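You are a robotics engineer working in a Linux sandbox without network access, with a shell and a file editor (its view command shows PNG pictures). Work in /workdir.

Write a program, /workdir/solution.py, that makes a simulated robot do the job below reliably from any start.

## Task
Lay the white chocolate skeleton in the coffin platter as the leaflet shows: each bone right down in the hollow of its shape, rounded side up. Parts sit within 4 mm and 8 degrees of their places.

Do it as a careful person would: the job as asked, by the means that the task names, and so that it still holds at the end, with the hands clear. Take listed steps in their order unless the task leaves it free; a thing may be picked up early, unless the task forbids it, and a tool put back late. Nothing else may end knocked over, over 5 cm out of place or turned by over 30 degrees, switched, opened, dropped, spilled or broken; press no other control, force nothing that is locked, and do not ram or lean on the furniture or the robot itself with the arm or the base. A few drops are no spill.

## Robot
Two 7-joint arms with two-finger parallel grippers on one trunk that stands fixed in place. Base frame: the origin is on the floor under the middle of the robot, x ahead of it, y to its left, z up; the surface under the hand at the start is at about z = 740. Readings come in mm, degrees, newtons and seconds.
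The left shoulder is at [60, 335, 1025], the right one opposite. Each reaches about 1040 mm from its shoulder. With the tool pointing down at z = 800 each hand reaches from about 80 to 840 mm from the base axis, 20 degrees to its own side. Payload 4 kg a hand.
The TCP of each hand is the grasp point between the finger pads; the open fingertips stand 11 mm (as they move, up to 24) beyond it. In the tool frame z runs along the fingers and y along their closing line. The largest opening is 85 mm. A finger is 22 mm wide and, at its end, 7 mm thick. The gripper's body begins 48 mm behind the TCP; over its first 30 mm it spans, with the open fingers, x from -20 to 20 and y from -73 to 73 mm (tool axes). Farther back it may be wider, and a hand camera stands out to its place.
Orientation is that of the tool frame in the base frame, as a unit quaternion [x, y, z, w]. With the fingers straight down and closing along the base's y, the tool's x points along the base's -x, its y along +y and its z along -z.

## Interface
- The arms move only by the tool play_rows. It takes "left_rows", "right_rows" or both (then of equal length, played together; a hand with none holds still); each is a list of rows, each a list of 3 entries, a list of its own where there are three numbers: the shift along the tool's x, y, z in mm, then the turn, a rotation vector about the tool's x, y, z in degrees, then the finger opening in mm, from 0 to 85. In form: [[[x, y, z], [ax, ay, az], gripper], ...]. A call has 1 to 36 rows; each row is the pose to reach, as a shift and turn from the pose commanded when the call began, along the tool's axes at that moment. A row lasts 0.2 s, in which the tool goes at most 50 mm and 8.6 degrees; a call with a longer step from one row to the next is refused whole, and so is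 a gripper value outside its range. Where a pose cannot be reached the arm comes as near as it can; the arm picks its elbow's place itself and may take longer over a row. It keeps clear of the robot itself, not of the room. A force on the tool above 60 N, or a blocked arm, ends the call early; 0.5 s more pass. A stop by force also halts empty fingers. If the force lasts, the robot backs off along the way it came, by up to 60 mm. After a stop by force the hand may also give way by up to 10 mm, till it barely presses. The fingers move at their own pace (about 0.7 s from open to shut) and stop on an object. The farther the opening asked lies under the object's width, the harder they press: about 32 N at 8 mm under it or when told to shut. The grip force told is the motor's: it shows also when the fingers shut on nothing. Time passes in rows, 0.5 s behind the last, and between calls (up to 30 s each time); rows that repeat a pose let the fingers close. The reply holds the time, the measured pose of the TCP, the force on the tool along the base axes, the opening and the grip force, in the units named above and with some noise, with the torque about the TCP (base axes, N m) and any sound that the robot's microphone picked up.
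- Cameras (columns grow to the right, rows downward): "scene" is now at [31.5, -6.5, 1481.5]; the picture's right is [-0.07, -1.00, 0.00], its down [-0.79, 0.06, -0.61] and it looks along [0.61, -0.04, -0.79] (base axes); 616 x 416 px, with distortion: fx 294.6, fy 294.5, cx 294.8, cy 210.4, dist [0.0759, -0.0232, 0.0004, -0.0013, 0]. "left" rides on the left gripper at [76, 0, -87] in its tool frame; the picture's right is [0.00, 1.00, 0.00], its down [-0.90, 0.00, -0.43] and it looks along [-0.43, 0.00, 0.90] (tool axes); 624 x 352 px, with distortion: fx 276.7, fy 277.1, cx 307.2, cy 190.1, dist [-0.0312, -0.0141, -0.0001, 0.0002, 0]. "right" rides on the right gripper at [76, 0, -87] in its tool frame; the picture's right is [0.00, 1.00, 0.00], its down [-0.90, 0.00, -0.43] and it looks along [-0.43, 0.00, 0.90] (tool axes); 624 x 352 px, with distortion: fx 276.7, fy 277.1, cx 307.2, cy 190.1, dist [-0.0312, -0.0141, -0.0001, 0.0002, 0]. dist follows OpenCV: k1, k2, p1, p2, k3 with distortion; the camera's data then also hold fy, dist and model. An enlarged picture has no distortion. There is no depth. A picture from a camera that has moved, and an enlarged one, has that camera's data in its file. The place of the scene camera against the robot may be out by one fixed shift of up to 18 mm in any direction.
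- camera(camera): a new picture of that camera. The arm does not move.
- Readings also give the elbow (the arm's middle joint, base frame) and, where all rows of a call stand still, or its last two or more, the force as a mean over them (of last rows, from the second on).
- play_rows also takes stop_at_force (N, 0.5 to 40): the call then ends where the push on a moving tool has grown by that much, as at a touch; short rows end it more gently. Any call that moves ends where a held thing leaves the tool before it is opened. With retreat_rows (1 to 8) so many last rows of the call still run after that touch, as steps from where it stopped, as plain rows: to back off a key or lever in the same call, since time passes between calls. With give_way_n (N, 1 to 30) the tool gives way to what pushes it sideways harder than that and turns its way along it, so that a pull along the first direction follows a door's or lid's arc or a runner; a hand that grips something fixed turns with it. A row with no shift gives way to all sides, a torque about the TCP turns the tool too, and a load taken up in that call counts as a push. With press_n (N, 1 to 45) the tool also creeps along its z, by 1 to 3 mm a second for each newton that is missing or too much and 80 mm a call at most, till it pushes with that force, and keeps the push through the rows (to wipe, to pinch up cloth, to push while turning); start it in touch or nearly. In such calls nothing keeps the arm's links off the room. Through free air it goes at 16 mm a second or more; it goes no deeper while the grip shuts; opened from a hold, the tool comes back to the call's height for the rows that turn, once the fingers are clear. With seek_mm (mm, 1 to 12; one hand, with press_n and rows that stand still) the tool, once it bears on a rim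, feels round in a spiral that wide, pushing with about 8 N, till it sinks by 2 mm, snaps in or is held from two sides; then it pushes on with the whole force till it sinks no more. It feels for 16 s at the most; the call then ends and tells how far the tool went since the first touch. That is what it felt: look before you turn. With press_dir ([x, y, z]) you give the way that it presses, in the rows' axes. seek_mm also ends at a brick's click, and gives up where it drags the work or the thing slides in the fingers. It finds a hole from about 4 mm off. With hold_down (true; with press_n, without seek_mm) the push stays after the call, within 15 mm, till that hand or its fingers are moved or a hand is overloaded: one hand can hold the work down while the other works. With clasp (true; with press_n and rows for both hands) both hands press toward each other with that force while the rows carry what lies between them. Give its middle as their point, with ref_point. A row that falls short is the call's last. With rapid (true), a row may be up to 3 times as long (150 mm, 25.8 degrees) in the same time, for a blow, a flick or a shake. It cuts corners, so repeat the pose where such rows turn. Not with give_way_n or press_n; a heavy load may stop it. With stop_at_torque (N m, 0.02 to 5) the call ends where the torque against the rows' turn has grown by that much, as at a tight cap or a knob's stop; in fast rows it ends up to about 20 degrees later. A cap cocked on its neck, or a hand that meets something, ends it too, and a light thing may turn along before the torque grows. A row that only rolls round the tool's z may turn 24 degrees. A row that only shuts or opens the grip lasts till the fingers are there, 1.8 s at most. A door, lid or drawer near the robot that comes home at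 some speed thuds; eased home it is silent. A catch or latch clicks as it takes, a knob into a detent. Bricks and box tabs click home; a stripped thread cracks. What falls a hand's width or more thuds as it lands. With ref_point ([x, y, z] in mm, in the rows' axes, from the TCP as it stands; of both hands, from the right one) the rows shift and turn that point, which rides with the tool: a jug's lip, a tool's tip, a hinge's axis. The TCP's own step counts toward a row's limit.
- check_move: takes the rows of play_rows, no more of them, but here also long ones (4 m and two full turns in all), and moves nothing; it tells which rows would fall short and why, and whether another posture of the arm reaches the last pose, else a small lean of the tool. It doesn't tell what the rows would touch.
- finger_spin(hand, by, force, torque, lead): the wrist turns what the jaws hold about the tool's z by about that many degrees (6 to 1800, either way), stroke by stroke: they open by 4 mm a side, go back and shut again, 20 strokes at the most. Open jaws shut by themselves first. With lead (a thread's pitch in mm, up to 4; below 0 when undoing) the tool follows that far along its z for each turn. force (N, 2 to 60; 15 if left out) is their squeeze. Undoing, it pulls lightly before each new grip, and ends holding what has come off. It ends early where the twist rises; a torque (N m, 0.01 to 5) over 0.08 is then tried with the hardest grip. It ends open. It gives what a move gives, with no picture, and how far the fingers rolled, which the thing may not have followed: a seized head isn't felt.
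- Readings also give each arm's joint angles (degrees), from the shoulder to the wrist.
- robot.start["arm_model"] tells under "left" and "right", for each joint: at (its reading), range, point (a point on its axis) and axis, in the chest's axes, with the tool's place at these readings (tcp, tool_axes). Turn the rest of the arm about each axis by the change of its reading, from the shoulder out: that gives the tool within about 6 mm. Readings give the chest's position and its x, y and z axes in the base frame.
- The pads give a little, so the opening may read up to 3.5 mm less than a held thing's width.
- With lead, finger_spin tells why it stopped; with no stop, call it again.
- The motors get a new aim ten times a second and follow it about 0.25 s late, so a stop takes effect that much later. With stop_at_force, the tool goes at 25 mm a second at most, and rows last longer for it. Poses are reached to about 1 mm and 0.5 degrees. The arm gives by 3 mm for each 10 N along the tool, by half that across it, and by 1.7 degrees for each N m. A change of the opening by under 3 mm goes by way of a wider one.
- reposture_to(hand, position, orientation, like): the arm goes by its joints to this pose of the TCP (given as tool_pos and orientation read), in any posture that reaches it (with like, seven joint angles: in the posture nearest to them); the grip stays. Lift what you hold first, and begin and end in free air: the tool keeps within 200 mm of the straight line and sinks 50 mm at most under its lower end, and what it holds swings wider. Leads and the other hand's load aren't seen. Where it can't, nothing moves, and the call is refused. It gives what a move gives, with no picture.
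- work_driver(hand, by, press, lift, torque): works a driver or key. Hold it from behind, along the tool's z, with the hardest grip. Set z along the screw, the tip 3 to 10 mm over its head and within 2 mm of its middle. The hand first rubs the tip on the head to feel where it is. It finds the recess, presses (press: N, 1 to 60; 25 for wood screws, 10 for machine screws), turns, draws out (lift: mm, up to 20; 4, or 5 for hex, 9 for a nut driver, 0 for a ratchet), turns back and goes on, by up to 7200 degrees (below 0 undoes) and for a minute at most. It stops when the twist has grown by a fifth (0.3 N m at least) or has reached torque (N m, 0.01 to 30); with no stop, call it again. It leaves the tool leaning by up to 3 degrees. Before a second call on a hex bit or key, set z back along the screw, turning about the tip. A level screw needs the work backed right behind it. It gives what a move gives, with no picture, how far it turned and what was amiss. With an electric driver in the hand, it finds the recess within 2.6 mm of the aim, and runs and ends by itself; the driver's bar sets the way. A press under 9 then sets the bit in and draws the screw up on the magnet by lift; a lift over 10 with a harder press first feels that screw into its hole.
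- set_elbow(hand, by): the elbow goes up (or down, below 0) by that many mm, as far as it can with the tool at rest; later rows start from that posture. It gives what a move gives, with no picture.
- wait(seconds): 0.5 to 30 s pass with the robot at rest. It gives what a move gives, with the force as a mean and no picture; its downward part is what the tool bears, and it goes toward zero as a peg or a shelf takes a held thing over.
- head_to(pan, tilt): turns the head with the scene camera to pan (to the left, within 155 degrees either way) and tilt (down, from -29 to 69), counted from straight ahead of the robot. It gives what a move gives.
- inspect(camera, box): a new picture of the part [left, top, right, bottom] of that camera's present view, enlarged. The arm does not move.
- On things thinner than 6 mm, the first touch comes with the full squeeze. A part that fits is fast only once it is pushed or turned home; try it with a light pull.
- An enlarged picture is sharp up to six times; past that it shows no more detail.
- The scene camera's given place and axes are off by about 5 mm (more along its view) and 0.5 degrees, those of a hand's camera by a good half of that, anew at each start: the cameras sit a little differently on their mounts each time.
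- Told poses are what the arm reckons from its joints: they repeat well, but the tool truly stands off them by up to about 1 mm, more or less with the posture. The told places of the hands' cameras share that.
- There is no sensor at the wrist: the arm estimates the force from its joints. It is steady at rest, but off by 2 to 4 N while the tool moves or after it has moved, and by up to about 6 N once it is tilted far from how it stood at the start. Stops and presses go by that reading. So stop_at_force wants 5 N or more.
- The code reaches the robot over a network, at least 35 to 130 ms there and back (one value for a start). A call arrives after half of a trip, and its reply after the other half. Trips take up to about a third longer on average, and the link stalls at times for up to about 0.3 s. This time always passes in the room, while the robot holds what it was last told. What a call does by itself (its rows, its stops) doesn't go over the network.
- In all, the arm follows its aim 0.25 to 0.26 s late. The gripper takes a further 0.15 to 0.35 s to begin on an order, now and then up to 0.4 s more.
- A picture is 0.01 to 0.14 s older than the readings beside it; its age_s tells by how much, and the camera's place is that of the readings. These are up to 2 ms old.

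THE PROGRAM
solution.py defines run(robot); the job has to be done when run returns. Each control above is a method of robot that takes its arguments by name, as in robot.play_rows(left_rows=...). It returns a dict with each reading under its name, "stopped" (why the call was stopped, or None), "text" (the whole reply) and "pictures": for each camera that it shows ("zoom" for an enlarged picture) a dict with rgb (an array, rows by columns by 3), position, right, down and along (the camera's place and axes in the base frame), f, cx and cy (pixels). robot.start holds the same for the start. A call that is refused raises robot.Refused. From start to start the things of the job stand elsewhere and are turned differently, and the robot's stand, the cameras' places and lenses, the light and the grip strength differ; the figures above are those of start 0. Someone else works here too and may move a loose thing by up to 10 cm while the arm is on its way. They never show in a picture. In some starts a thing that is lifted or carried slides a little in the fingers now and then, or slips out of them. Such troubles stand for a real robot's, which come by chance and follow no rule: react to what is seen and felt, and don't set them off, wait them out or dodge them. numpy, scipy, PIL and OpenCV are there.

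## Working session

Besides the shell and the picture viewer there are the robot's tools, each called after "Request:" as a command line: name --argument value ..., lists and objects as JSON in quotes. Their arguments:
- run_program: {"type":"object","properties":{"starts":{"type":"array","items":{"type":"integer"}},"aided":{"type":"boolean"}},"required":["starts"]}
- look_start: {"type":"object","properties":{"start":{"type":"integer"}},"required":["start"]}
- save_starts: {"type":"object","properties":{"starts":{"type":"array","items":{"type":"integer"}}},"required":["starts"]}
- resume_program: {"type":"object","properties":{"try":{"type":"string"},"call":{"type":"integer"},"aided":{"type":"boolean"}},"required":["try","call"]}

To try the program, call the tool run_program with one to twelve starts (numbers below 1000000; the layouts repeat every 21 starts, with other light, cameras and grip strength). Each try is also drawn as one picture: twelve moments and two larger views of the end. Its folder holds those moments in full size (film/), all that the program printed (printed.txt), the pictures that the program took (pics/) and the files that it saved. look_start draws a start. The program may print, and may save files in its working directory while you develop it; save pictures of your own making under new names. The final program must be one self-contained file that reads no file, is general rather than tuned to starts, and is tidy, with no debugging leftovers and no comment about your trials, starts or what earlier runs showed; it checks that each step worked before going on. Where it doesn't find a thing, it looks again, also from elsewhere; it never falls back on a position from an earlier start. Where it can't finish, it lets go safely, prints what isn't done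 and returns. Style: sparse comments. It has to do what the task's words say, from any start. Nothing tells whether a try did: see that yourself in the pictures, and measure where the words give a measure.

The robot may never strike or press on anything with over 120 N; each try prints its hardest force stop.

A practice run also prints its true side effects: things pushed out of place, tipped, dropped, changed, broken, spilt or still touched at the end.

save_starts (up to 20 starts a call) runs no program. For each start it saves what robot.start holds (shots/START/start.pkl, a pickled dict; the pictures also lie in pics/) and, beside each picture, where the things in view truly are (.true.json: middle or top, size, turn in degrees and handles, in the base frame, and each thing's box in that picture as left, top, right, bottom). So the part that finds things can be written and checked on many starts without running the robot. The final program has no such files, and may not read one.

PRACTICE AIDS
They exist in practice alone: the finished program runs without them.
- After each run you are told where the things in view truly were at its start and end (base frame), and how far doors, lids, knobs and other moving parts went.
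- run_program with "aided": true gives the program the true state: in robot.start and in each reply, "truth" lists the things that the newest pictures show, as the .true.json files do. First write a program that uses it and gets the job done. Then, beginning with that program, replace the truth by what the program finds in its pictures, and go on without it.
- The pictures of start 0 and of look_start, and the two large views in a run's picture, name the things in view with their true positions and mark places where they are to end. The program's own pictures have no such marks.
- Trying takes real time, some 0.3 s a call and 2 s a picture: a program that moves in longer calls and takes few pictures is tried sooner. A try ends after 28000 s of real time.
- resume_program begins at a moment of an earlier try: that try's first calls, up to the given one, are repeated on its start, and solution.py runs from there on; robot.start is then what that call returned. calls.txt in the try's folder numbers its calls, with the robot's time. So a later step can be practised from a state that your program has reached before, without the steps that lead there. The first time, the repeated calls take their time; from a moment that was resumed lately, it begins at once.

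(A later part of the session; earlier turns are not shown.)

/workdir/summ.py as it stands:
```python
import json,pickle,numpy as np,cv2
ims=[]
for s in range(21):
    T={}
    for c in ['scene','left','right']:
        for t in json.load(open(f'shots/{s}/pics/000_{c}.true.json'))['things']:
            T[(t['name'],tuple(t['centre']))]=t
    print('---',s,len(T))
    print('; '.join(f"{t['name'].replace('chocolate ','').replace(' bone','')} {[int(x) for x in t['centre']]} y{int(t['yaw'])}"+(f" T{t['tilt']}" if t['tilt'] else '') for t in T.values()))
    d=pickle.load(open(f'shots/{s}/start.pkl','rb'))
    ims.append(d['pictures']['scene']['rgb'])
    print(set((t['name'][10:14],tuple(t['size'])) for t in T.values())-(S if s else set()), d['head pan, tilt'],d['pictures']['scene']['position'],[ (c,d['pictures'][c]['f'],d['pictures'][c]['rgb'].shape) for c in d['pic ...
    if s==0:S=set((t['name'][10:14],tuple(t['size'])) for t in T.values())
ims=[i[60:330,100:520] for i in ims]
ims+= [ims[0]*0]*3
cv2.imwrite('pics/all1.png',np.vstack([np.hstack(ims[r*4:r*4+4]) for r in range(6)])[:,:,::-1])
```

Request:
run_program --starts '[0]' --aided true

```text
start 0: the program ran to its end; ended at 3 s after 15 calls; force stops 0; side effects: none; picture: runs/004_start0/film.png
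truly, at the start (base frame, mm): coffin platter middle [650.0, -44.0, 759.0], turned -90.0 degrees; chocolate skull middle [504.0, -415.0, 760.0], turned -110.0 degrees; chocolate rib cage middle [450.0, 135.0, 748.0], turned -176.0 degrees; chocolate spine middle [783.0, -149.0, 760.0], turned -130.0 degrees; chocolate pelvis middle [829.0, 246.0, 754.0], turned -180.0 degrees; chocolate upper arm bone middle [514.0, 191.0, 760.0], turned 147.0 degrees; chocolate upper arm bone middle [685.0, -403.0, 760.0], turned -66.0 degrees; chocolate forearm middle [512.0, -182.0, 760.0], turned 3.0 degrees; chocolate forearm middle [474.0, 292.0, 756.0], turned 115.0 degrees; chocolate thigh bone middle [783.0, -295.0, 760.0], turned -50.0 degrees; chocolate thigh bone middle [614.0, 190.0, 760.0], turned -99.0 degrees; chocolate shin bone middle [797.0, 319.0, 760.0], turned 68.0 degrees; chocolate shin bone middle [513.0, -347.0, 760.0], turned 135.0 degrees; chocolate foot middle [521.0, 126.0, 760.0], turned 175.0 degrees; chocolate foot middle [495.0, 40.0, 760.0], turned -59.0 degrees; bone board middle [650.0, -42.0, 746.0], turned -90.0 degrees
truly, at the end (base frame, mm): coffin platter middle [650.0, -44.0, 759.0], turned -90.0 degrees; chocolate skull middle [504.0, -415.0, 760.0], turned -110.0 degrees; chocolate rib cage middle [450.0, 135.0, 748.0], turned -176.0 degrees; chocolate spine middle [783.0, -149.0, 760.0], turned -130.0 degrees; chocolate pelvis middle [829.0, 246.0, 754.0], turned -180.0 degrees; chocolate upper arm bone middle [514.0, 191.0, 760.0], turned 147.0 degrees; chocolate upper arm bone middle [685.0, -403.0, 760.0], turned -66.0 degrees; chocolate forearm middle [512.0, -182.0, 760.0], turned 3.0 degrees; chocolate forearm middle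 [474.0, 292.0, 756.0], turned 115.0 degrees; chocolate thigh bone middle [783.0, -295.0, 760.0], turned -50.0 degrees; chocolate thigh bone middle [614.0, 190.0, 760.0], turned -99.0 degrees; chocolate shin bone middle [797.0, 319.0, 760.0], turned 68.0 degrees; chocolate shin bone middle [513.0, -347.0, 760.0], turned 135.0 degrees; chocolate foot middle [521.0, 126.0, 760.0], turned 175.0 degrees; chocolate foot middle [495.0, 40.0, 760.0], turned -59.0 degrees; bone board middle [650.0, -42.0, 746.0], turned -90.0 degrees
{'name': 'coffin platter', 'centre': [650.0, -44.0, 759.0], 'size': [366.0, 176.0, 14.0], 'yaw': -90.0, 'tilt': 0, 'foot_top_z': [752.0, 766.0]}, {'name': 'chocolate skull', 'centre': [504.0, -415.0, 760.0], 'size': [51.0, 44.0, 16.0], 'yaw': -110.0, 'tilt': 0, 'foot_top_z': [752.0, 768.0]}, {'name': 'chocolate rib cage', 'centre': [450.0, 135.0, 748.0], 'size': [50.0, 52.0, 16.0], 'yaw': -176.0, 'tilt': 0, 'foot_top_z': [740.0, 756.0]}, {'name': 'chocolate spine', 'centre': [783.0, -149.0, 760.0], 'size': [33.0, 15.0, 16.0], 'yaw': -130.0, 'tilt': 0, 'foot_top_z': [752.0, 768.0]}, {'name': 'chocolate pelvis', 'centre': [829.0, 246.0, 754.0], 'size': [30.0, 50.0, 16.0], 'yaw': -180.0, 'tilt': 29, 'foot_top_z': [739.0, 768.0]}, {'name': 'chocolate upper arm bone', 'centre': [514.0, 191.0, 760.0], 'size': [44.0, 17.0, 16.0], 'yaw': 147.0, 'tilt': 0, 'foot_top_z': [752.0, 768.0]}, {'name': 'chocolate upper arm bone', 'centre': [685.0, -403.0, 760.0], 'size': [44.0, 17.0, 16.0], 'yaw': -66.0, 'tilt': 0, 'foot_top_z': [752.0, 768.0]}, {'name': 'chocolate forearm', 'centre': [512.0, -182.0, 760.0], 'size': [68.0, 20.0, 16.0], 'yaw': 3.0, 'tilt': 0, 'foot_top_z': [752.0, 768.0]}, {'name': 'chocolate forearm', 'centre': [474.0, 292.0, 756.0], 'size': [68.0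, 20.0, 16.0], 'yaw': 115.0, 'tilt': 26, 'foot_top_z': [738.0, 774.0]}, {'name': 'chocolate thigh bone', 'centre': [783.0, -295.0, 760.0], 'size': [64.0, 20.0, 16.0], 'yaw': -50.0, 'tilt': 0, 'foot_top_z': [752.0, 768.0]}, {'name': 'chocolate thigh bone', 'centre': [614.0, 190.0, 760.0], 'size': [64.0, 20.0, 16.0], 'yaw': -99.0, 'tilt': 0, 'foot_top_z': [752.0, 768.0]}, {'name': 'chocolate shin bone', 'centre': [797.0, 319.0, 760.0], 'size': [54.0, 17.0, 16.0], 'yaw': 68.0, 'tilt': 0, 'foot_top_z': [752.0, 768.0]}, {'name': 'chocolate shin bone', 'centre': [513.0, -347.0, 760.0], 'size': [54.0, 17.0, 16.0], 'yaw': 135.0, 'tilt': 0, 'foot_top_z': [752.0, 768.0]}, {'name': 'chocolate foot', 'centre': [521.0, 126.0, 760.0], 'size': [30.0, 19.0, 16.0], 'yaw': 175.0, 'tilt': 0, 'foot_top_z': [752.0, 768.0]}, {'name': 'chocolate foot', 'centre': [495.0, 40.0, 760.0], 'size': [30.0, 19.0, 16.0], 'yaw': -59.0, 'tilt': 0, 'foot_top_z': [752.0, 768.0]}, {'name': 'bone board', 'centre': [650.0, -42.0, 746.0], 'size': [780.0, 330.0, 12.0], 'yaw': -90.0, 'tilt': 0, 'foot_top_z': [740.0, 752.0]}], 'pictures': {}}
cam taken
{'left': ['position', 'right', 'down', 'along', 'f', 'cx', 'cy', 'fy', 'dist', 'model', 'age_s', 'rgb']}
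```

```bash
cd /workdir; ls runs/004_start0 runs/004_start0/*/; cut -c1-700 runs/004_start0/printed.txt; cat runs/004_start0/calls.txt; python3 -c "
import pickle
for t,r in pickle.load(open('runs/004_start0/log.pkl','rb')):
    print(t,[ (k,v['rgb'].shape,v['f'],v['cx'],v['cy'],v['along']) for k,v in r['pictures'].items()], [k for k in r if k!='truth'])
"
```

```text
runs/004_start0:
calls.txt
film
film.png
log.pkl
pics
printed.txt
solution.py

runs/004_start0/film/:
00_0s.png
01_0s.png
02_0s.png
03_0s.png
04_0s.png
05_0s.png
06_3s.png
07_3s.png
08_3s.png
09_3s.png
10_3s.png
11_3s.png

runs/004_start0/pics/:
000_left.json
000_left.png
000_right.json
000_right.png
000_scene.json
000_scene.png
001_zoom.json
001_zoom.png
002_zoom.json
002_zoom.png
003_zoom.json
003_zoom.png
004_zoom.json
004_zoom.png
005_zoom.json
005_zoom.png
006_zoom.json
006_zoom.png
007_zoom.json
007_zoom.png
008_zoom.json
008_zoom.png
009_zoom.json
009_zoom.png
010_zoom.json
010_zoom.png
015_left.json
015_left.png
leaf 4.27 times; it has an f, cx and cy of its own
{'zoom': ['position', 'right', 'down', 'along', 'f', 'cx', 'cy', 'age_s', 'rgb']}
leaf 7.75 times; it has an f, cx and cy of its own
{'zoom': ['position', 'right', 'down', 'along', 'f', 'cx', 'cy', 'age_s', 'rgb']}
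leaf 7.77 times; it has an f, cx and cy of its own
{'zoom': ['position', 'right', 'down', 'along', 'f', 'cx', 'cy', 'age_s', 'rgb']}
leaf 7.65 times; it has an f, cx and cy of its own
{'zoom': ['position', 'right', 'down', 'along', 'f', 'cx', 'cy', 'age_s', 'rgb']}
leaf 7.68 times; it has an f, cx and cy of its own
{'zoom': ['position', 'right', 'down', 'along', 'f', 'cx', 'cy', 'age_s', 'rgb']}
plat 4.58 times; it has an f, cx and cy of its own
{'zoom': ['position', 'right', 'down', 'along', 'f', 'cx', 'cy', 'age_s', 'rgb']}
l 2.16 times; it has an f, cx and cy of its own
{'zoom': ['position', 'right', 'down', 'along', 'f', 'cx', 'cy', 'age_s', 'rgb']}
l 5.79 times; it has an f, cx and cy of its own
{'zoom': ['position', 'right', 'down', 'along', 'f', 'cx', 'cy', 'age_s', 'rgb']}
l 3.44 times; it has an f, cx and cy of its own
{'zoom': ['position', 'right', 'down', 'along', 'f', 'cx', 'cy', 'age_s', 'rgb']}
l 0.83 times; it has an f, cx and cy of its own
{'zoom': ['position', 'right', 'down', 'along', 'f', 'cx', 'cy', 'age_s', 'rgb']}
mv t: 2.2
left_tool_pos: [515.3, 171.6, 1014.7]
left_orientation: [0.0, 1.0, 0.0, -0.001]
left_ft_force: [0.8, 0.3, 0.1]
left_ft_torque: [0.21, 0.07, 0.02]
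left_opening: 40.0
left_gripper_force: 0.0
left_joint angles: [-4.1, 30.2, -38.6, 78.8, 18.7, 77.5, 145.3]
left_elbow: [267.1, 352.0, 1391.0]
right_tool_pos: [486.9, -242.0, 1060.4]
right_orientation: [0.0, 1.0, 0.0, 0.0]
right_ft_force: [0.2, 0.1, 0.3]
right_ft_torque: [-0.06, 0.03, -0.02]
right_opening: 85.2
right_gripper_force: 0.1
right_joint angles: [-28.2, 30.9, -66.9, 81.4, 28.3, 85.9, 142.4]
right_elbow: [241.1, -437.9, 1389.1]
left jo
{}
cm left hand would fall short: row 1 (row 1: joint 4 at its end (1 is at the shoulder); short by 500.0 mm and 0.0 degrees; no clear posture reaches the last pose from here)
{}
{'stopped': None, 'text': 'left hand would fall short: row 1 (row 1: joint 4 at its end (1 is at the shoulder); short by 500.0 mm and 0.0 degrees; no clear posture reaches the last pose from here)', 'left hand would fall short': 'row 1 (row 1: joint 4 at its end (1 is at the shoulder); short by 500.0 mm and 0.0 degrees; no clear posture reaches the last pose from here)', 'truth': [{'name': 'coffin platter', 'centre': [650.0, -44.0, 759.0], 'size': [366.0, 176.0, 14.0], 'yaw': -90.0, 'tilt': 0, 'foot_top_z': [752.0, 766.0]}, {'name': 'chocolate skull', 'centre': [504.0, -415.0, 760.0], 'size': [51.0, 44.0, 16.0], 'yaw': -110.0, 'tilt': 0, 'foot_top_z': [752.0, 768.0]}, {'name': 'chocolate rib
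cm left hand would fall short: row 2 (row 2: joint 6, 7 at its end (1 is at the shoulder); short by 1.0 mm and 40.0 degrees; another posture of the arm reaches the last pose)
{}
{'stopped': None, 'text': 'left hand would fall short: row 2 (row 2: joint 6, 7 at its end (1 is at the shoulder); short by 1.0 mm and 40.0 degrees; another posture of the arm reaches the last pose)', 'left hand would fall short': 'row 2 (row 2: joint 6, 7 at its end (1 is at the shoulder); short by 1.0 mm and 40.0 degrees; another posture of the arm reaches the last pose)', 'truth': [{'name': 'coffin platter', 'centre': [650.0, -44.0, 759.0], 'size': [366.0, 176.0, 14.0], 'yaw': -90.0, 'tilt': 0, 'foot_top_z': [752.0, 766.0]}, {'name': 'chocolate skull', 'centre': [504.0, -415.0, 760.0], 'size': [51.0, 44.0, 16.0], 'yaw': -110.0, 'tilt': 0, 'foot_top_z': [752.0, 768.0]}, {'name': 'chocolate
cm every row is in reach
{}
{'stopped': None, 'text': 'every row is in reach', 'every row is in reach': '', 'truth': [{'name': 'coffin platter', 'centre': [650.0, -44.0, 759.0], 'size': [366.0, 176.0, 14.0], 'yaw': -90.0, 'tilt': 0, 'foot_top_z': [752.0, 766.0]}, {'name': 'chocolate skull', 'centre': [504.0, -415.0, 760.0], 'size': [51.0, 44.0, 16.0], 'yaw': -110.0, 'tilt': 0, 'foot_top_z': [752.0, 768.0]}, {'name': 'chocolate rib cage', 'centre': [450.0, 135.0, 748.0], 'size': [50.0, 52.0, 16.0], 'yaw': -176.0, 'tilt': 0, 'foot_top_z': [740.0, 756.0]}, {'name': 'chocolate spine', 'centre': [783.0, -149.0, 760.0], 'size': [33.0, 15.0, 16.0], 'yaw': -130.0, 'tilt': 0, 'foot_top_z': [752.0, 768.0]}, {'name': 'chocolate p
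cam taken
{'left': ['position', 'right', 'down', 'along', 'f', 'cx', 'cy', 'fy', 'dist', 'model', 'age_s', 'rgb']}
1 0.1 s inspect
2 0.1 s inspect
3 0.2 s inspect
4 0.3 s inspect
5 0.4 s inspect
6 0.4 s inspect
7 0.6 s inspect
8 0.7 s inspect
9 0.8 s inspect
10 0.8 s inspect
11 2.2 s play_rows
12 2.3 s check_move
13 2.4 s check_move
14 2.4 s check_move
15 2.5 s camera
leaf [('zoom', (417, 616, 3), 1257.7, 359.2, 651.6, array([ 0.6072, -0.0447, -0.7933]))] ['stopped', 'text', '4.27 times; it has an f, cx and cy of its own', 'pictures']
leaf [('zoom', (417, 616, 3), 2282.6, 634.8, 1109.2, array([ 0.6072, -0.0447, -0.7933]))] ['stopped', 'text', '7.75 times; it has an f, cx and cy of its own', 'pictures']
leaf [('zoom', (417, 616, 3), 2288.5, 152.2, 1112.8, array([ 0.6072, -0.0448, -0.7933]))] ['stopped', 'text', '7.77 times; it has an f, cx and cy of its own', 'pictures']
leaf [('zoom', (417, 616, 3), 2252.4, 632.3, 799.0, array([ 0.6072, -0.0448, -0.7933]))] ['stopped', 'text', '7.65 times; it has an f, cx and cy of its own', 'pictures']
leaf [('zoom', (417, 616, 3), 2262.4, 153.7, 802.6, array([ 0.6072, -0.0448, -0.7933]))] ['stopped', 'text', '7.68 times; it has an f, cx and cy of its own', 'pictures']
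plat [('zoom', (417, 616, 3), 1350.1, 318.0, 267.3, array([ 0.6072, -0.0448, -0.7933]))] ['stopped', 'text', '4.58 times; it has an f, cx and cy of its own', 'pictures']
l [('zoom', (350, 624, 3), 598.4, 639.5, 137.9, array([ 0.431 , -0.0016, -0.9024]))] ['stopped', 'text', '2.16 times; it has an f, cx and cy of its own', 'pictures']
l [('zoom', (350, 624, 3), 1601.7, 401.1, 878.8, array([ 0.431 , -0.0015, -0.9024]))] ['stopped', 'text', '5.79 times; it has an f, cx and cy of its own', 'pictures']
l [('zoom', (350, 624, 3), 951.8, 371.9, 522.2, array([ 0.4309, -0.0015, -0.9024]))] ['stopped', 'text', '3.44 times; it has an f, cx and cy of its own', 'pictures']
l [('zoom', (350, 624, 3), 229.9, 302.3, 193.3, array([ 0.4309, -0.0015, -0.9024]))] ['stopped', 'text', '0.83 times; it has an f, cx and cy of its own', 'pictures']
mv [] ['stopped', 'text', 't', 'left_tool_pos', 'left_orientation', 'left_ft_force', 'left_ft_torque', 'left_opening', 'left_gripper_force', 'left_joint angles', 'left_elbow', 'right_tool_pos', 'right_orientation', 'right_ft_force', 'right_ft_torque', 'right_opening', 'right_gripper_force', 'right_joint angles', 'right_elbow', "left joints allow a turn about the tool's z of", 'chest position', 'chest axes', 'head pan, tilt', 'pictures']
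cm [] ['stopped', 'text', 'left hand would fall short', 'pictures']
cm [] ['stopped', 'text', 'left hand would fall short', 'pictures']
cm [] ['stopped', 'text', 'every row is in reach', 'pictures']
cam [('left', (352, 624, 3), 276.7, 307.2, 190.1, array([ 4.295e-01, -4.000e-04, -9.031e-01]))] ['stopped', 'text', 'taken', 'pictures']
```

```bash
cd /workdir; cat > mont.py <<'E'
import sys,cv2,numpy as np
def mont(ims,cols,scale=1):
    h=max(i.shape[0] for i in ims);w=max(i.shape[1] for i in ims)
    rows=-(-len(ims)//cols)
    o=np.zeros((rows*h,cols*w,3),np.uint8)
    for k,i in enumerate(ims):
        if i.ndim==2:i=np.dstack([i]*3)
        o[k//cols*h:k//cols*h+i.shape[0],k%cols*w:k%cols*w+i.shape[1]]=i
    return cv2.resize(o,None,fx=scale,fy=scale,interpolation=cv2.INTER_AREA if scale<1 else cv2.INTER_CUBIC)
if __name__=='__main__':
    cv2.imwrite(sys.argv[1],mont([cv2.imread(f) for f in sys.argv[4:]],int(sys.argv[2]),float(sys.argv[3])))
E
P=runs/004_start0/pics; python3 mont.py pics/a.png 2 1.3 $P/00[2-5]_zoom.png; python3 mont.py pics/b.png 2 1 $P/00[16789]_zoom.png $P/015_left.png
```

```text
(no output)
```

View /workdir/pics/a.png

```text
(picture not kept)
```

View /workdir/pics/b.png

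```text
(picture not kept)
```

View /workdir/runs/004_start0/film.png

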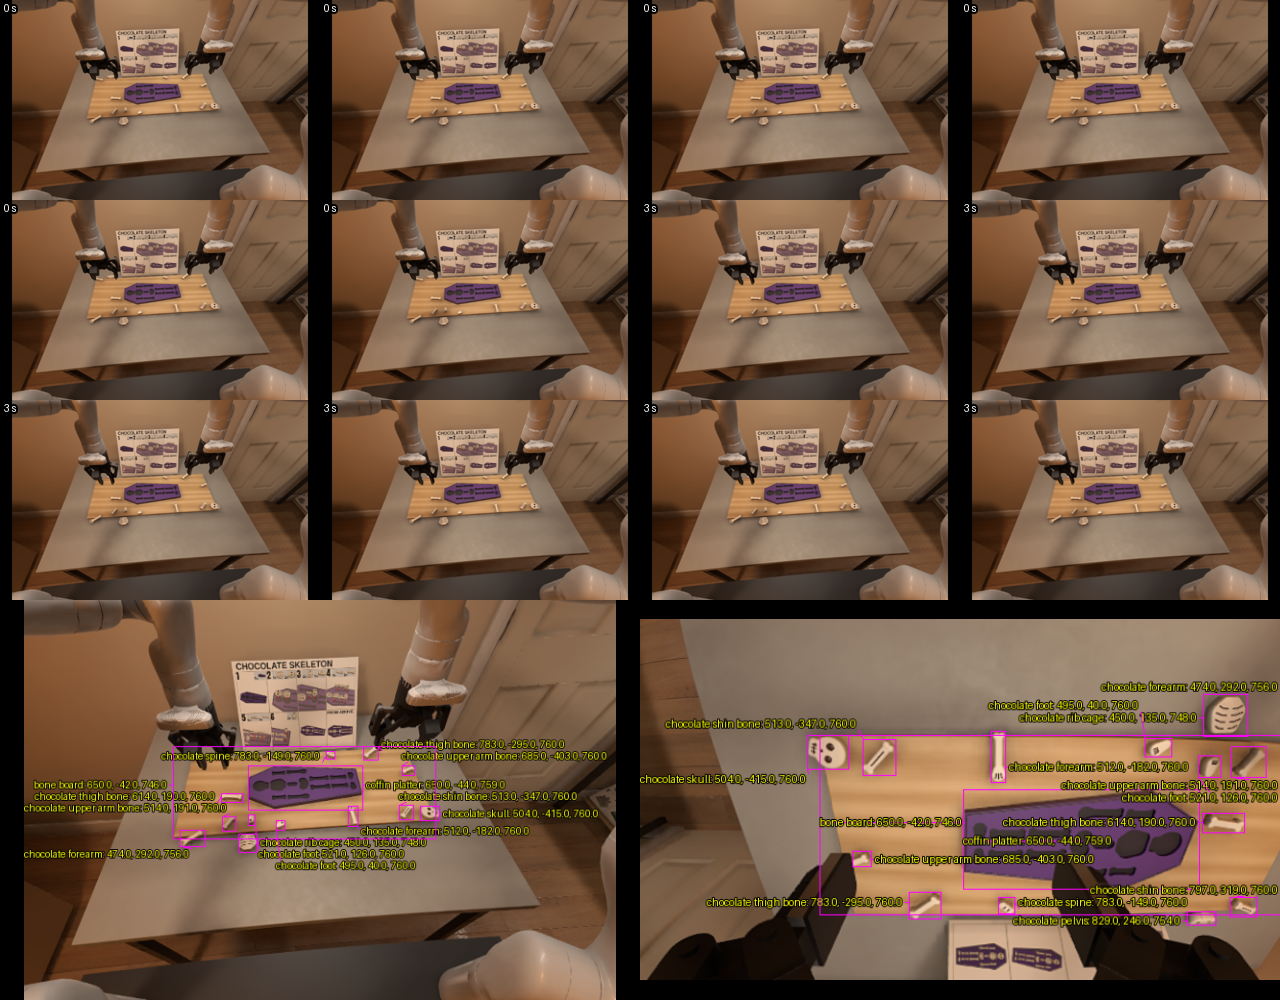

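```bash
cd /workdir
cat > explib.py <<'E'
import numpy as np, pickle, time
from scipy.spatial.transform import Rotation as Ro
def Rz(a): return Ro.from_euler('z',a,degrees=True).as_matrix()
def Ry(a): return Ro.from_euler('y',a,degrees=True).as_matrix()
def Rx(a): return Ro.from_euler('x',a,degrees=True).as_matrix()
DOWN=np.diag([1.,-1,-1])
def tool(yaw,pitch=0,roll=0): return Rz(yaw)@DOWN@Ry(pitch)@Rx(roll)
CAM=np.array([76.,0,-87]); CR=np.array([[0,1,0],[-.9024,0,-.431],[-.431,0,.9024]]).T
def wrap(a): return (a+180)%360-180
def split(R):
    z=R[:,2]; ax=np.cross([0,0,-1],z); s=np.linalg.norm(ax)
    rv=ax/s*np.arctan2(s,-z[2]) if s>1e-9 else np.zeros(3)
    M=Ro.from_rotvec(-rv).as_matrix()@R
    return rv,np.degrees(np.arctan2(M[1,0],M[0,0]))
class X:
    def __init__(s,robot):
        s.r=robot; s.st=robot.start; s.log=[]; s.g={'left':85,'right':85}; s.truth={}; s.moves=[]
    def pose(s,h): return np.array(s.st[h+'_tool_pos']),Ro.from_quat(s.st[h+'_orientation']).as_matrix()
    def go(s,h,p,R=None,g=None,step=40,hold=1,**kw):
        p0,R0=s.pose(h); p=np.array(p,float); R=R0 if R is None else R
        if g is not None: s.g[h]=g
        t0,y0=split(R0); t1,y1=split(R)
        sy=335 if h=='left' else -335
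        az=lambda p,R:np.degrees(np.arctan2((p-310*R[:,2])[1]-sy,(p-310*R[:,2])[0]-60))
        j=s.st[h+'_joint angles'][6]; da=az(p,R)-az(p0,R0)
        j1=wrap(j-(y1-y0)+da); dy=j+da-j1
        n=int(max(1,np.linalg.norm(p-p0)/step+1,(abs(dy)+np.degrees(np.linalg.norm(t1-t0)))/8+1))
        P=[(p0+(p-p0)*u,Ro.from_rotvec(t0+(t1-t0)*u).as_matrix()@tool(y0+dy*u)) for u in np.arange(1,n+1)/n]
        P+=[P[-1]]*hold
        for k in range(0,len(P),20):
            pa,Ra=(p0,R0) if k==0 else P[k-1]
            rows=[[(Ra.T@(a-pa)).tolist(),Ro.from_matrix(Ra.T@b).as_rotvec(degrees=True).tolist(),s.g[h]] for a,b in P[k:k+20]]
            s.st=s.r.play_rows(**{h+'_rows':rows},**kw)
            if s.st['stopped']: print('STOP',s.st['stopped']); break
        pe,Re=s.pose(h)
        print(h,'go',p.round(1),'err',(pe-p).round(1),Ro.from_matrix(R.T@Re).as_rotvec(degrees=True).round(1),s.st[h+'_joint angles'],s.st[h+'_ft_force'],s.st[h+'_opening'],s.st[h+'_gripper_force'],s.st['t'])
        s.moves.append((h,p,R,{k:v for k,v in s.st.items() if k not in('pictures','truth')}))
    def shot(s,cam,tag,at=None,rad=45):
        if at is None: r=s.r.camera(camera=cam); pic=r['pictures'][cam]
        else:
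            c=s.r.start['pictures'][cam]
            if cam=='scene': C=c['position']; M=np.array([c['right'],c['down'],c['along']]).T
            else:
                p,R=s.pose(cam); C=p+R@CAM; M=R@CR
            q=M.T@(np.array(at)-C); u=c['cx']+c['f']*q[0]/q[2]; v=c['cy']+c['f']*q[1]/q[2]; d=c['f']*rad/q[2]
            H,W=c['rgb'].shape[:2]
            r=s.r.inspect(camera=cam,box=[int(max(0,u-d*W/H)),int(max(0,v-d)),int(min(W,u+d*W/H)),int(min(H,v+d))]); pic=r['pictures']['zoom']
        s.log.append(dict(tag=tag,cam=cam,pic=pic,truth=r.get('truth'),st={k:v for k,v in s.st.items() if k not in('pictures','truth','scene','left','right')}))
    def save(s): pickle.dump((s.log,s.moves),open('log.pkl','wb'))
E
cat explib.py > solution.py; cat >> solution.py <<'E'
def run(robot):
    x=X(robot); T=robot.start['truth']; t0=time.time()
    x.go('left',[330,480,1000],tool(-90)); x.go('right',[330,-480,1000],tool(90))
    x.shot('scene','all')
    for t in T:
        if 'chocolate' not in t['name']: continue
        c=np.array(t['centre']); h='left' if c[1]>0 else 'right'; sg=1 if h=='left' else -1
        if c[0]>730: continue
        R=tool(-90*sg,15); C=c+[0,0,230]
        x.go(h,C-R@CAM,R); x.shot(h,(t,'top'),c,38)
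        for yaw in (-20*sg,-130*sg):
            R=tool(yaw); x.go(h,c+[0,0,60],R); x.shot(h,(t,'obl'),c,38)
        if c[0]<560:
            R=tool(180+40*sg,-25); x.go(h,c+[0,0,45]+R[:,0]*10-R[:,2]*20,R); x.shot(h,(t,'low'),c,30)
        x.go(h,[400,400*sg,950],tool(-90*sg))
    c=np.array(T[0]['centre'])
    for yaw in (-90,0,90):
        R=tool(yaw,15); x.go('left',c+[-60,60,260]-R@CAM,R); x.shot('left',(T[0],'full'))
    R=tool(-10,15); x.go('left',c+[0,0,300]-R@CAM,R)
    d=Rz(T[0]['yaw'])
    for u in (-120,0,120):
        for v in (-45,45): x.shot('left',(T[0],'zoom'),c+d@[u,v,0],50)
    x.save(); print(time.time()-t0)
E
```

```text
(no output)
```

Request:
run_program --starts '[13,16]' --aided true

```text
start 13: the program ran to its end; ended at 98 s after 92 calls; force stops 0; side effects: none; picture: runs/005_start13/film.png
truly, at the start (base frame, mm): coffin platter middle [700.0, -94.0, 759.0], turned -90.0 degrees; chocolate skull middle [562.0, -265.0, 760.0], turned 11.0 degrees; chocolate rib cage middle [836.0, -2.0, 760.0], turned 95.0 degrees; chocolate spine middle [709.0, -499.0, 747.0], turned 138.0 degrees; chocolate pelvis middle [633.0, 290.0, 760.0], turned -176.0 degrees; chocolate upper arm bone middle [502.0, 139.0, 748.0], turned -83.0 degrees; chocolate upper arm bone middle [873.0, -380.0, 757.0], turned 39.0 degrees; chocolate forearm middle [496.0, -112.0, 748.0], turned 111.0 degrees; chocolate forearm middle [537.0, 207.0, 760.0], turned 54.0 degrees; chocolate thigh bone middle [783.0, -331.0, 760.0], turned 38.0 degrees; chocolate thigh bone middle [664.0, 140.0, 760.0], turned -99.0 degrees; chocolate shin bone middle [788.0, 320.0, 748.0], turned 36.0 degrees; chocolate shin bone middle [646.0, -363.0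, 760.0], turned -165.0 degrees; chocolate foot middle [749.0, 159.0, 760.0], turned 98.0 degrees; chocolate foot middle [851.0, -319.0, 760.0], turned 172.0 degrees; bone board middle [700.0, -92.0, 746.0], turned -90.0 degrees
truly, at the end (base frame, mm): coffin platter middle [700.0, -94.0, 759.0], turned -90.0 degrees; chocolate skull middle [562.0, -265.0, 760.0], turned 11.0 degrees; chocolate rib cage middle [836.0, -2.0, 760.0], turned 95.0 degrees; chocolate spine middle [709.0, -499.0, 747.0], turned 138.0 degrees; chocolate pelvis middle [633.0, 290.0, 760.0], turned -176.0 degrees; chocolate upper arm bone middle [502.0, 139.0, 748.0], turned -83.0 degrees; chocolate upper arm bone middle [873.0, -380.0, 757.0], turned 39.0 degrees; chocolate forearm middle [496.0, -112.0, 748.0], turned 111.0 degrees; chocolate forearm middle [537.0, 207.0, 760.0], turned 54.0 degrees; chocolate thigh bone middle [783.0, -331.0, 760.0], turned 38.0 degrees; chocolate thigh bone middle [664.0, 140.0, 760.0], turned -99.0 degrees; chocolate shin bone middle [788.0, 320.0, 748.0], turned 36.0 degrees; chocolate shin bone middle [646.0, -363.0, 760.0], turned -165.0 degrees; chocolate foot middle [749.0, 159.0, 760.0], turned 98.0 degrees; chocolate foot middle [851.0, -319.0, 760.0], turned 172.0 degrees; bone board middle [700.0, -92.0, 746.0], turned -90.0 degrees
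5.7] [0.6, -1.2, 0.9] 85.2 0.0 52.0
left go [537.  257.9 886.3] err [ 0.5 -0.2  0.1] [0.2 0.  0. ] [-10.2, 33.8, -13.9, 94.7, -9.3, 52.0, 94.4] [0.0, 1.3, -0.5] 85.2 0.1 54.1
left go [537. 207. 820.] err [0.3 0.4 0.2] [0. 0. 0.] [22.8, 39.8, 13.4, 95.2, -11.9, 46.4, 15.8] [-0.5, 1.3, -0.5] 85.2 0.1 57.2
left go [537. 207. 820.] err [-0.3 -0.5 -0.4] [-0.2  0.1 -0.2] [4.7, 40.9, -15.4, 94.3, 13.8, 46.8, 103.9] [-0.2, 0.4, -0.6] 85.2 0.0 61.0
left go [523.6 195.7 818.9] err [-0.2  0.4  0.5] [ 0.3 -0.1  0.2] [35.8, 36.4, 7.2, 110.6, 40.4, 30.4, 75.1] [-0.1, 0.3, 0.2] 85.2 0.1 62.9
left go [400. 400. 950.] err [-0.6 -0.3  0.3] [-0.2 -0.  -0.2] [-11.6, 11.9, 0.3, 112.3, -0.1, 55.9, 101.7] [-0.7, 0.2, -0.8] 85.2 0.1 65.8
left go [664.  190.9 886.3] err [ 0.2  0.  -0.5] [ 0.2 -0.2  0. ] [2.8, 48.8, -6.0, 63.4, -11.1, 66.5, 87.6] [-0.3, 1.8, 0.0] 85.2 0.1 68.4
left go [664. 140. 820.] err [-0.2  0.   0.4] [-0.2  0.  -0.1] [25.0, 56.2, 18.3, 59.7, -16.7, 66.4, 12.1] [-0.8, 0.9, 0.1] 85.2 0.1 71.5
left go [664. 140. 820.] err [ 0.3  0.  -0.2] [-0.3  0.1  0.1] [14.6, 56.4, -6.7, 58.3, 6.1, 65.9, 109.3] [0.0, 0.4, -0.2] 85.2 0.1 75.2
left go [400. 400. 950.] err [-1.2  0.2 -1.3] [0.4 0.1 0. ] [-8.8, 11.6, 3.9, 113.0, -1.1, 55.0, 103.3] [-1.2, 1.0, 0.7] 85.2 0.1 78.2
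right go [ 646.  -413.9  886.3] err [-220.8  131.8  117.8] [  21.4   -6.6 -167.4] [-32.7, 71.6, -125.7, 103.8, 63.6, 117.1, 175.4] [1.6, 0.6, -0.4] 85.2 0.0 79.8
right go [ 646. -363.  820.] err [-221.2   80.6  182.8] [  2.5   2.7 121.6] [-32.7, 71.7, -125.6, 103.9, 63.7, 117.1, 175.4] [0.5, -0.2, -0.4] 85.2 0.0 80.7
right go [ 646. -363.  820.] err [-222.9   81.5  180.9] [   1.    -4.3 -129.3] [-32.7, 71.8, -125.8, 104.9, 63.8, 116.8, 175.6] [-0.3, -0.8, 0.2] 85.2 0.0 82.4
right go [ 400. -400.  950.] err [ 21.2 119.9  50.2] [  -0.6   -5.2 -169.9] [-32.2, 72.2, -126.4, 105.3, 63.8, 117.3, 175.2] [1.0, -0.7, 1.0] 85.2 0.0 84.1
left go [640.   16.9 915.3] err [ 0.8 -0.1  0.4] [-0.1  0.  -0.1] [19.7, 50.2, -4.8, 54.7, -10.8, 69.7, 70.6] [-0.2, 0.9, -1.5] 85.2 0.0 87.3
left go [589.1 -34.  915.3] err [ 0.7  0.6 -0.2] [ 0.1  0.1 -0.2] [53.2, 44.8, 28.7, 69.8, -13.4, 57.0, -28.3] [-0.6, 1.0, -1.0] 85.2 0.0 91.0
left go [640.  -84.9 915.3] err [-15.   14.7  -0.5] [-5.2 -3.1 24.2] [41.1, 73.4, 40.7, 2.3, -28.5, 108.0, -101.4] [-0.4, 0.9, 0.2] 85.2 0.0 94.5
left go [649.9 -85.2 955.3] err [-0.3  0.3  0.1] [-0.1 -0.2 -0.3] [47.5, 54.4, 30.4, 41.8, -19.7, 74.1, -18.8] [-0.9, 0.6, -0.3] 85.2 0.2 97.8
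70.1957139968872

start 16: the program ran to its end; ended at 158 s after 141 calls; force stops 0; side effects: none; picture: runs/005_start16/film.png
truly, at the start (base frame, mm): coffin platter middle [650.0, -44.0, 759.0], turned -90.0 degrees; chocolate skull middle [606.0, -360.0, 760.0], turned 139.0 degrees; chocolate rib cage middle [472.0, 78.0, 756.0], turned 47.0 degrees; chocolate spine middle [517.0, -358.0, 760.0], turned -152.0 degrees; chocolate pelvis middle [551.0, 326.0, 760.0], turned 28.0 degrees; chocolate upper arm bone middle [471.0, 159.0, 748.0], turned 99.0 degrees; chocolate upper arm bone middle [668.0, -452.0, 748.0], turned -45.0 degrees; chocolate forearm middle [514.0, -125.0, 760.0], turned 66.0 degrees; chocolate forearm middle [627.0, 345.0, 760.0], turned 169.0 degrees; chocolate thigh bone middle [785.0, -388.0, 760.0], turned 169.0 degrees; chocolate thigh bone middle [614.0, 190.0, 760.0], turned -99.0 degrees; chocolate shin bone middle [704.0, 229.0, 760.0], turned 11.0 degrees; chocolate shin bone middle [505.0, -421.0, 760.0], turned 169.0 degrees; chocolate foot middle [773.0, 113.0, 760.0], turned -24.0 degrees; chocolate foot middle [697.0, -354.0, 760.0], turned -75.0 degrees; bone board middle [650.0, -42.0, 746.0], turned -90.0 degrees
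truly, at the end (base frame, mm): coffin platter middle [650.0, -44.0, 759.0], turned -90.0 degrees; chocolate skull middle [606.0, -360.0, 760.0], turned 139.0 degrees; chocolate rib cage middle [472.0, 78.0, 756.0], turned 47.0 degrees; chocolate spine middle [517.0, -358.0, 760.0], turned -152.0 degrees; chocolate pelvis middle [551.0, 326.0, 760.0], turned 28.0 degrees; chocolate upper arm bone middle [471.0, 159.0, 748.0], turned 99.0 degrees; chocolate upper arm bone middle [668.0, -452.0, 748.0], turned -45.0 degrees; chocolate forearm middle [514.0, -125.0, 760.0], turned 66.0 degrees; chocolate forearm middle [627.0, 345.0, 760.0], turned 169.0 degrees; chocolate thigh bone middle [785.0, -388.0, 760.0], turned 169.0 degrees; chocolate thigh bone middle [614.0, 190.0, 760.0], turned -99.0 degrees; chocolate shin bone middle [704.0, 229.0, 760.0], turned 11.0 degrees; chocolate shin bone middle [505.0, -421.0, 760.0], turned 169.0 degrees; chocolate foot middle [773.0, 113.0, 760.0], turned -24.0 degrees; chocolate foot middle [697.0, -354.0, 760.0], turned -75.0 degrees; bone board middle [650.0, -42.0, 746.0], turned -90.0 degrees
0.1 -0.1] [-9.8, 56.2, -19.2, 50.3, 1.0, 75.0, 88.5] [-1.1, -1.1, -0.7] 85.0 0.0 115.3
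left go [704. 229. 820.] err [-0.4  0.6  0.1] [ 0.   0.2 -0.1] [10.1, 58.3, 3.5, 53.4, -3.3, 68.2, 12.9] [0.2, -0.6, -0.2] 85.0 0.0 118.5
left go [704. 229. 820.] err [ 0.3 -0.7  0.1] [ 0.2 -0.1 -0.1] [1.9, 60.0, -18.5, 52.5, 17.0, 69.5, 112.6] [-0.2, 0.6, -0.2] 85.0 0.1 122.3
left go [400. 400. 950.] err [0.5 0.9 1.2] [-0.2 -0.1  0. ] [-23.5, 12.8, -14.1, 111.5, 3.9, 56.4, 97.6] [0.4, -1.3, 0.0] 85.0 0.1 125.3
right go [ 505.  -471.9  886.3] err [100.3  83.3 -29.2] [   7.4   -3.9 -124.8] [-38.4, 91.0, -116.2, 77.5, 90.3, 110.1, 175.0] [-0.7, -1.6, -0.5] 85.0 0.1 127.0
right go [ 505. -421.  820.] err [100.3  32.4  37.1] [  5.6 -10.5 164.6] [-38.4, 91.0, -116.2, 77.5, 90.3, 110.1, 175.0] [-1.2, -0.8, -0.4] 85.0 0.0 129.1
right go [ 505. -421.  820.] err [100.3  32.3  37.1] [ -8.9   1.1 -84.9] [-38.4, 91.0, -116.2, 77.5, 90.3, 110.1, 175.0] [-1.4, -1.4, -1.1] 85.0 0.0 130.9
right go [ 491.6 -409.7  818.9] err [113.7  21.1  38.2] [-25.   21.6 -71.7] [-38.4, 91.0, -116.2, 77.5, 90.3, 110.1, 175.0] [-1.1, -0.8, -0.2] 85.0 0.1 133.6
right go [ 400. -400.  950.] err [205.3  11.3 -92.9] [  -9.     4.6 -124.8] [-38.4, 91.0, -116.2, 77.5, 90.3, 110.1, 175.0] [-1.0, -0.7, -0.4] 85.0 0.1 135.5
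right go [ 697.  -404.9  886.3] err [-91.7  16.3 -29.2] [   7.4   -3.9 -124.8] [-38.4, 91.0, -116.2, 77.5, 90.3, 110.1, 175.0] [-0.7, -0.1, 0.2] 85.0 0.1 137.2
right go [ 697. -354.  820.] err [-91.7 -34.7  37.1] [  5.6 -10.5 164.6] [-38.4, 91.0, -116.2, 77.5, 90.3, 110.1, 175.0] [-1.0, 0.3, 0.1] 85.0 0.0 139.0
right go [ 697. -354.  820.] err [-91.7 -34.6  37.1] [ -8.9   1.1 -84.9] [-38.4, 91.0, -116.2, 77.5, 90.3, 110.1, 175.0] [-1.1, 0.3, -0.1] 85.0 0.0 140.9
right go [ 400. -400.  950.] err [205.3  11.4 -92.9] [  -9.     4.6 -124.8] [-38.4, 91.0, -116.2, 77.5, 90.3, 110.1, 175.0] [-1.6, 0.0, -0.1] 85.0 0.0 142.7
left go [590.   66.9 915.3] err [0.8 0.4 1.1] [ 0.   0.3 -0.1] [8.7, 42.3, -19.0, 73.0, -1.6, 60.4, 68.2] [-0.8, -1.8, 0.9] 85.0 0.0 145.6
left go [539.1  16.  915.3] err [ 0.1  0.3 -0.1] [ 0.   0.1 -0.2] [48.4, 34.6, 16.9, 86.6, -1.2, 47.8, -34.9] [-0.9, -0.7, 0.2] 85.0 0.0 149.4
left go [590.  -34.9 915.3] err [ 0.2  0.5 -0.4] [0.1 0.4 0. ] [46.7, 65.1, 35.2, 25.6, -18.4, 101.4, -120.5] [-0.3, -0.5, -1.2] 85.0 0.2 153.2
left go [599.9 -35.2 955.3] err [-1.1 -0.   0.6] [-0.3  0.1 -0.1] [45.1, 41.2, 16.1, 65.7, -5.4, 60.3, -22.1] [1.3, -0.7, 0.4] 85.0 0.0 157.3
103.39546227455139
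```

```bash
cd /workdir; sed -i "s/j=s.st\[h+'_joint angles'\]\[6\];/j=s.st[h+'_joint angles'][6]*(1 if h=='left' else -1);/" explib.py
python3 - <<'E'
import re
s=open('/workdir/explib.py').read()
s=s.replace("def Rz(a)","_f=open('dbg.txt','w') if __name__!='explib' else None\ndef dbg(*a): print(*a,file=_f,flush=True)\ndef Rz(a)",1).replace("print(h,'go'","dbg(h,'go'")
open('/workdir/explib.py','w').write(s)
import pickle,cv2
from mont import mont
ims=[]
for r in ('005_start13','005_start16'):
    L,M=pickle.load(open(f'runs/{r}/log.pkl','rb'))
    for e in L:
        if e['cam']=='left' and 'choc' in e['tag'][0]['name']:
            i=e['pic']['rgb'][:,112:512,::-1].copy(); cv2.putText(i,f"{e['tag'][0]['name'][10:]} {e['tag'][0]['tilt']} {e['tag'][1]}",(5,15),0,.5,(0,255,0)); ims.append(i)
print(len(ims))
cv2.imwrite('pics/a.png',mont(ims[:16],4)); cv2.imwrite('pics/b.png',mont(ims[16:],5,.8))
E
```

```text
35
```

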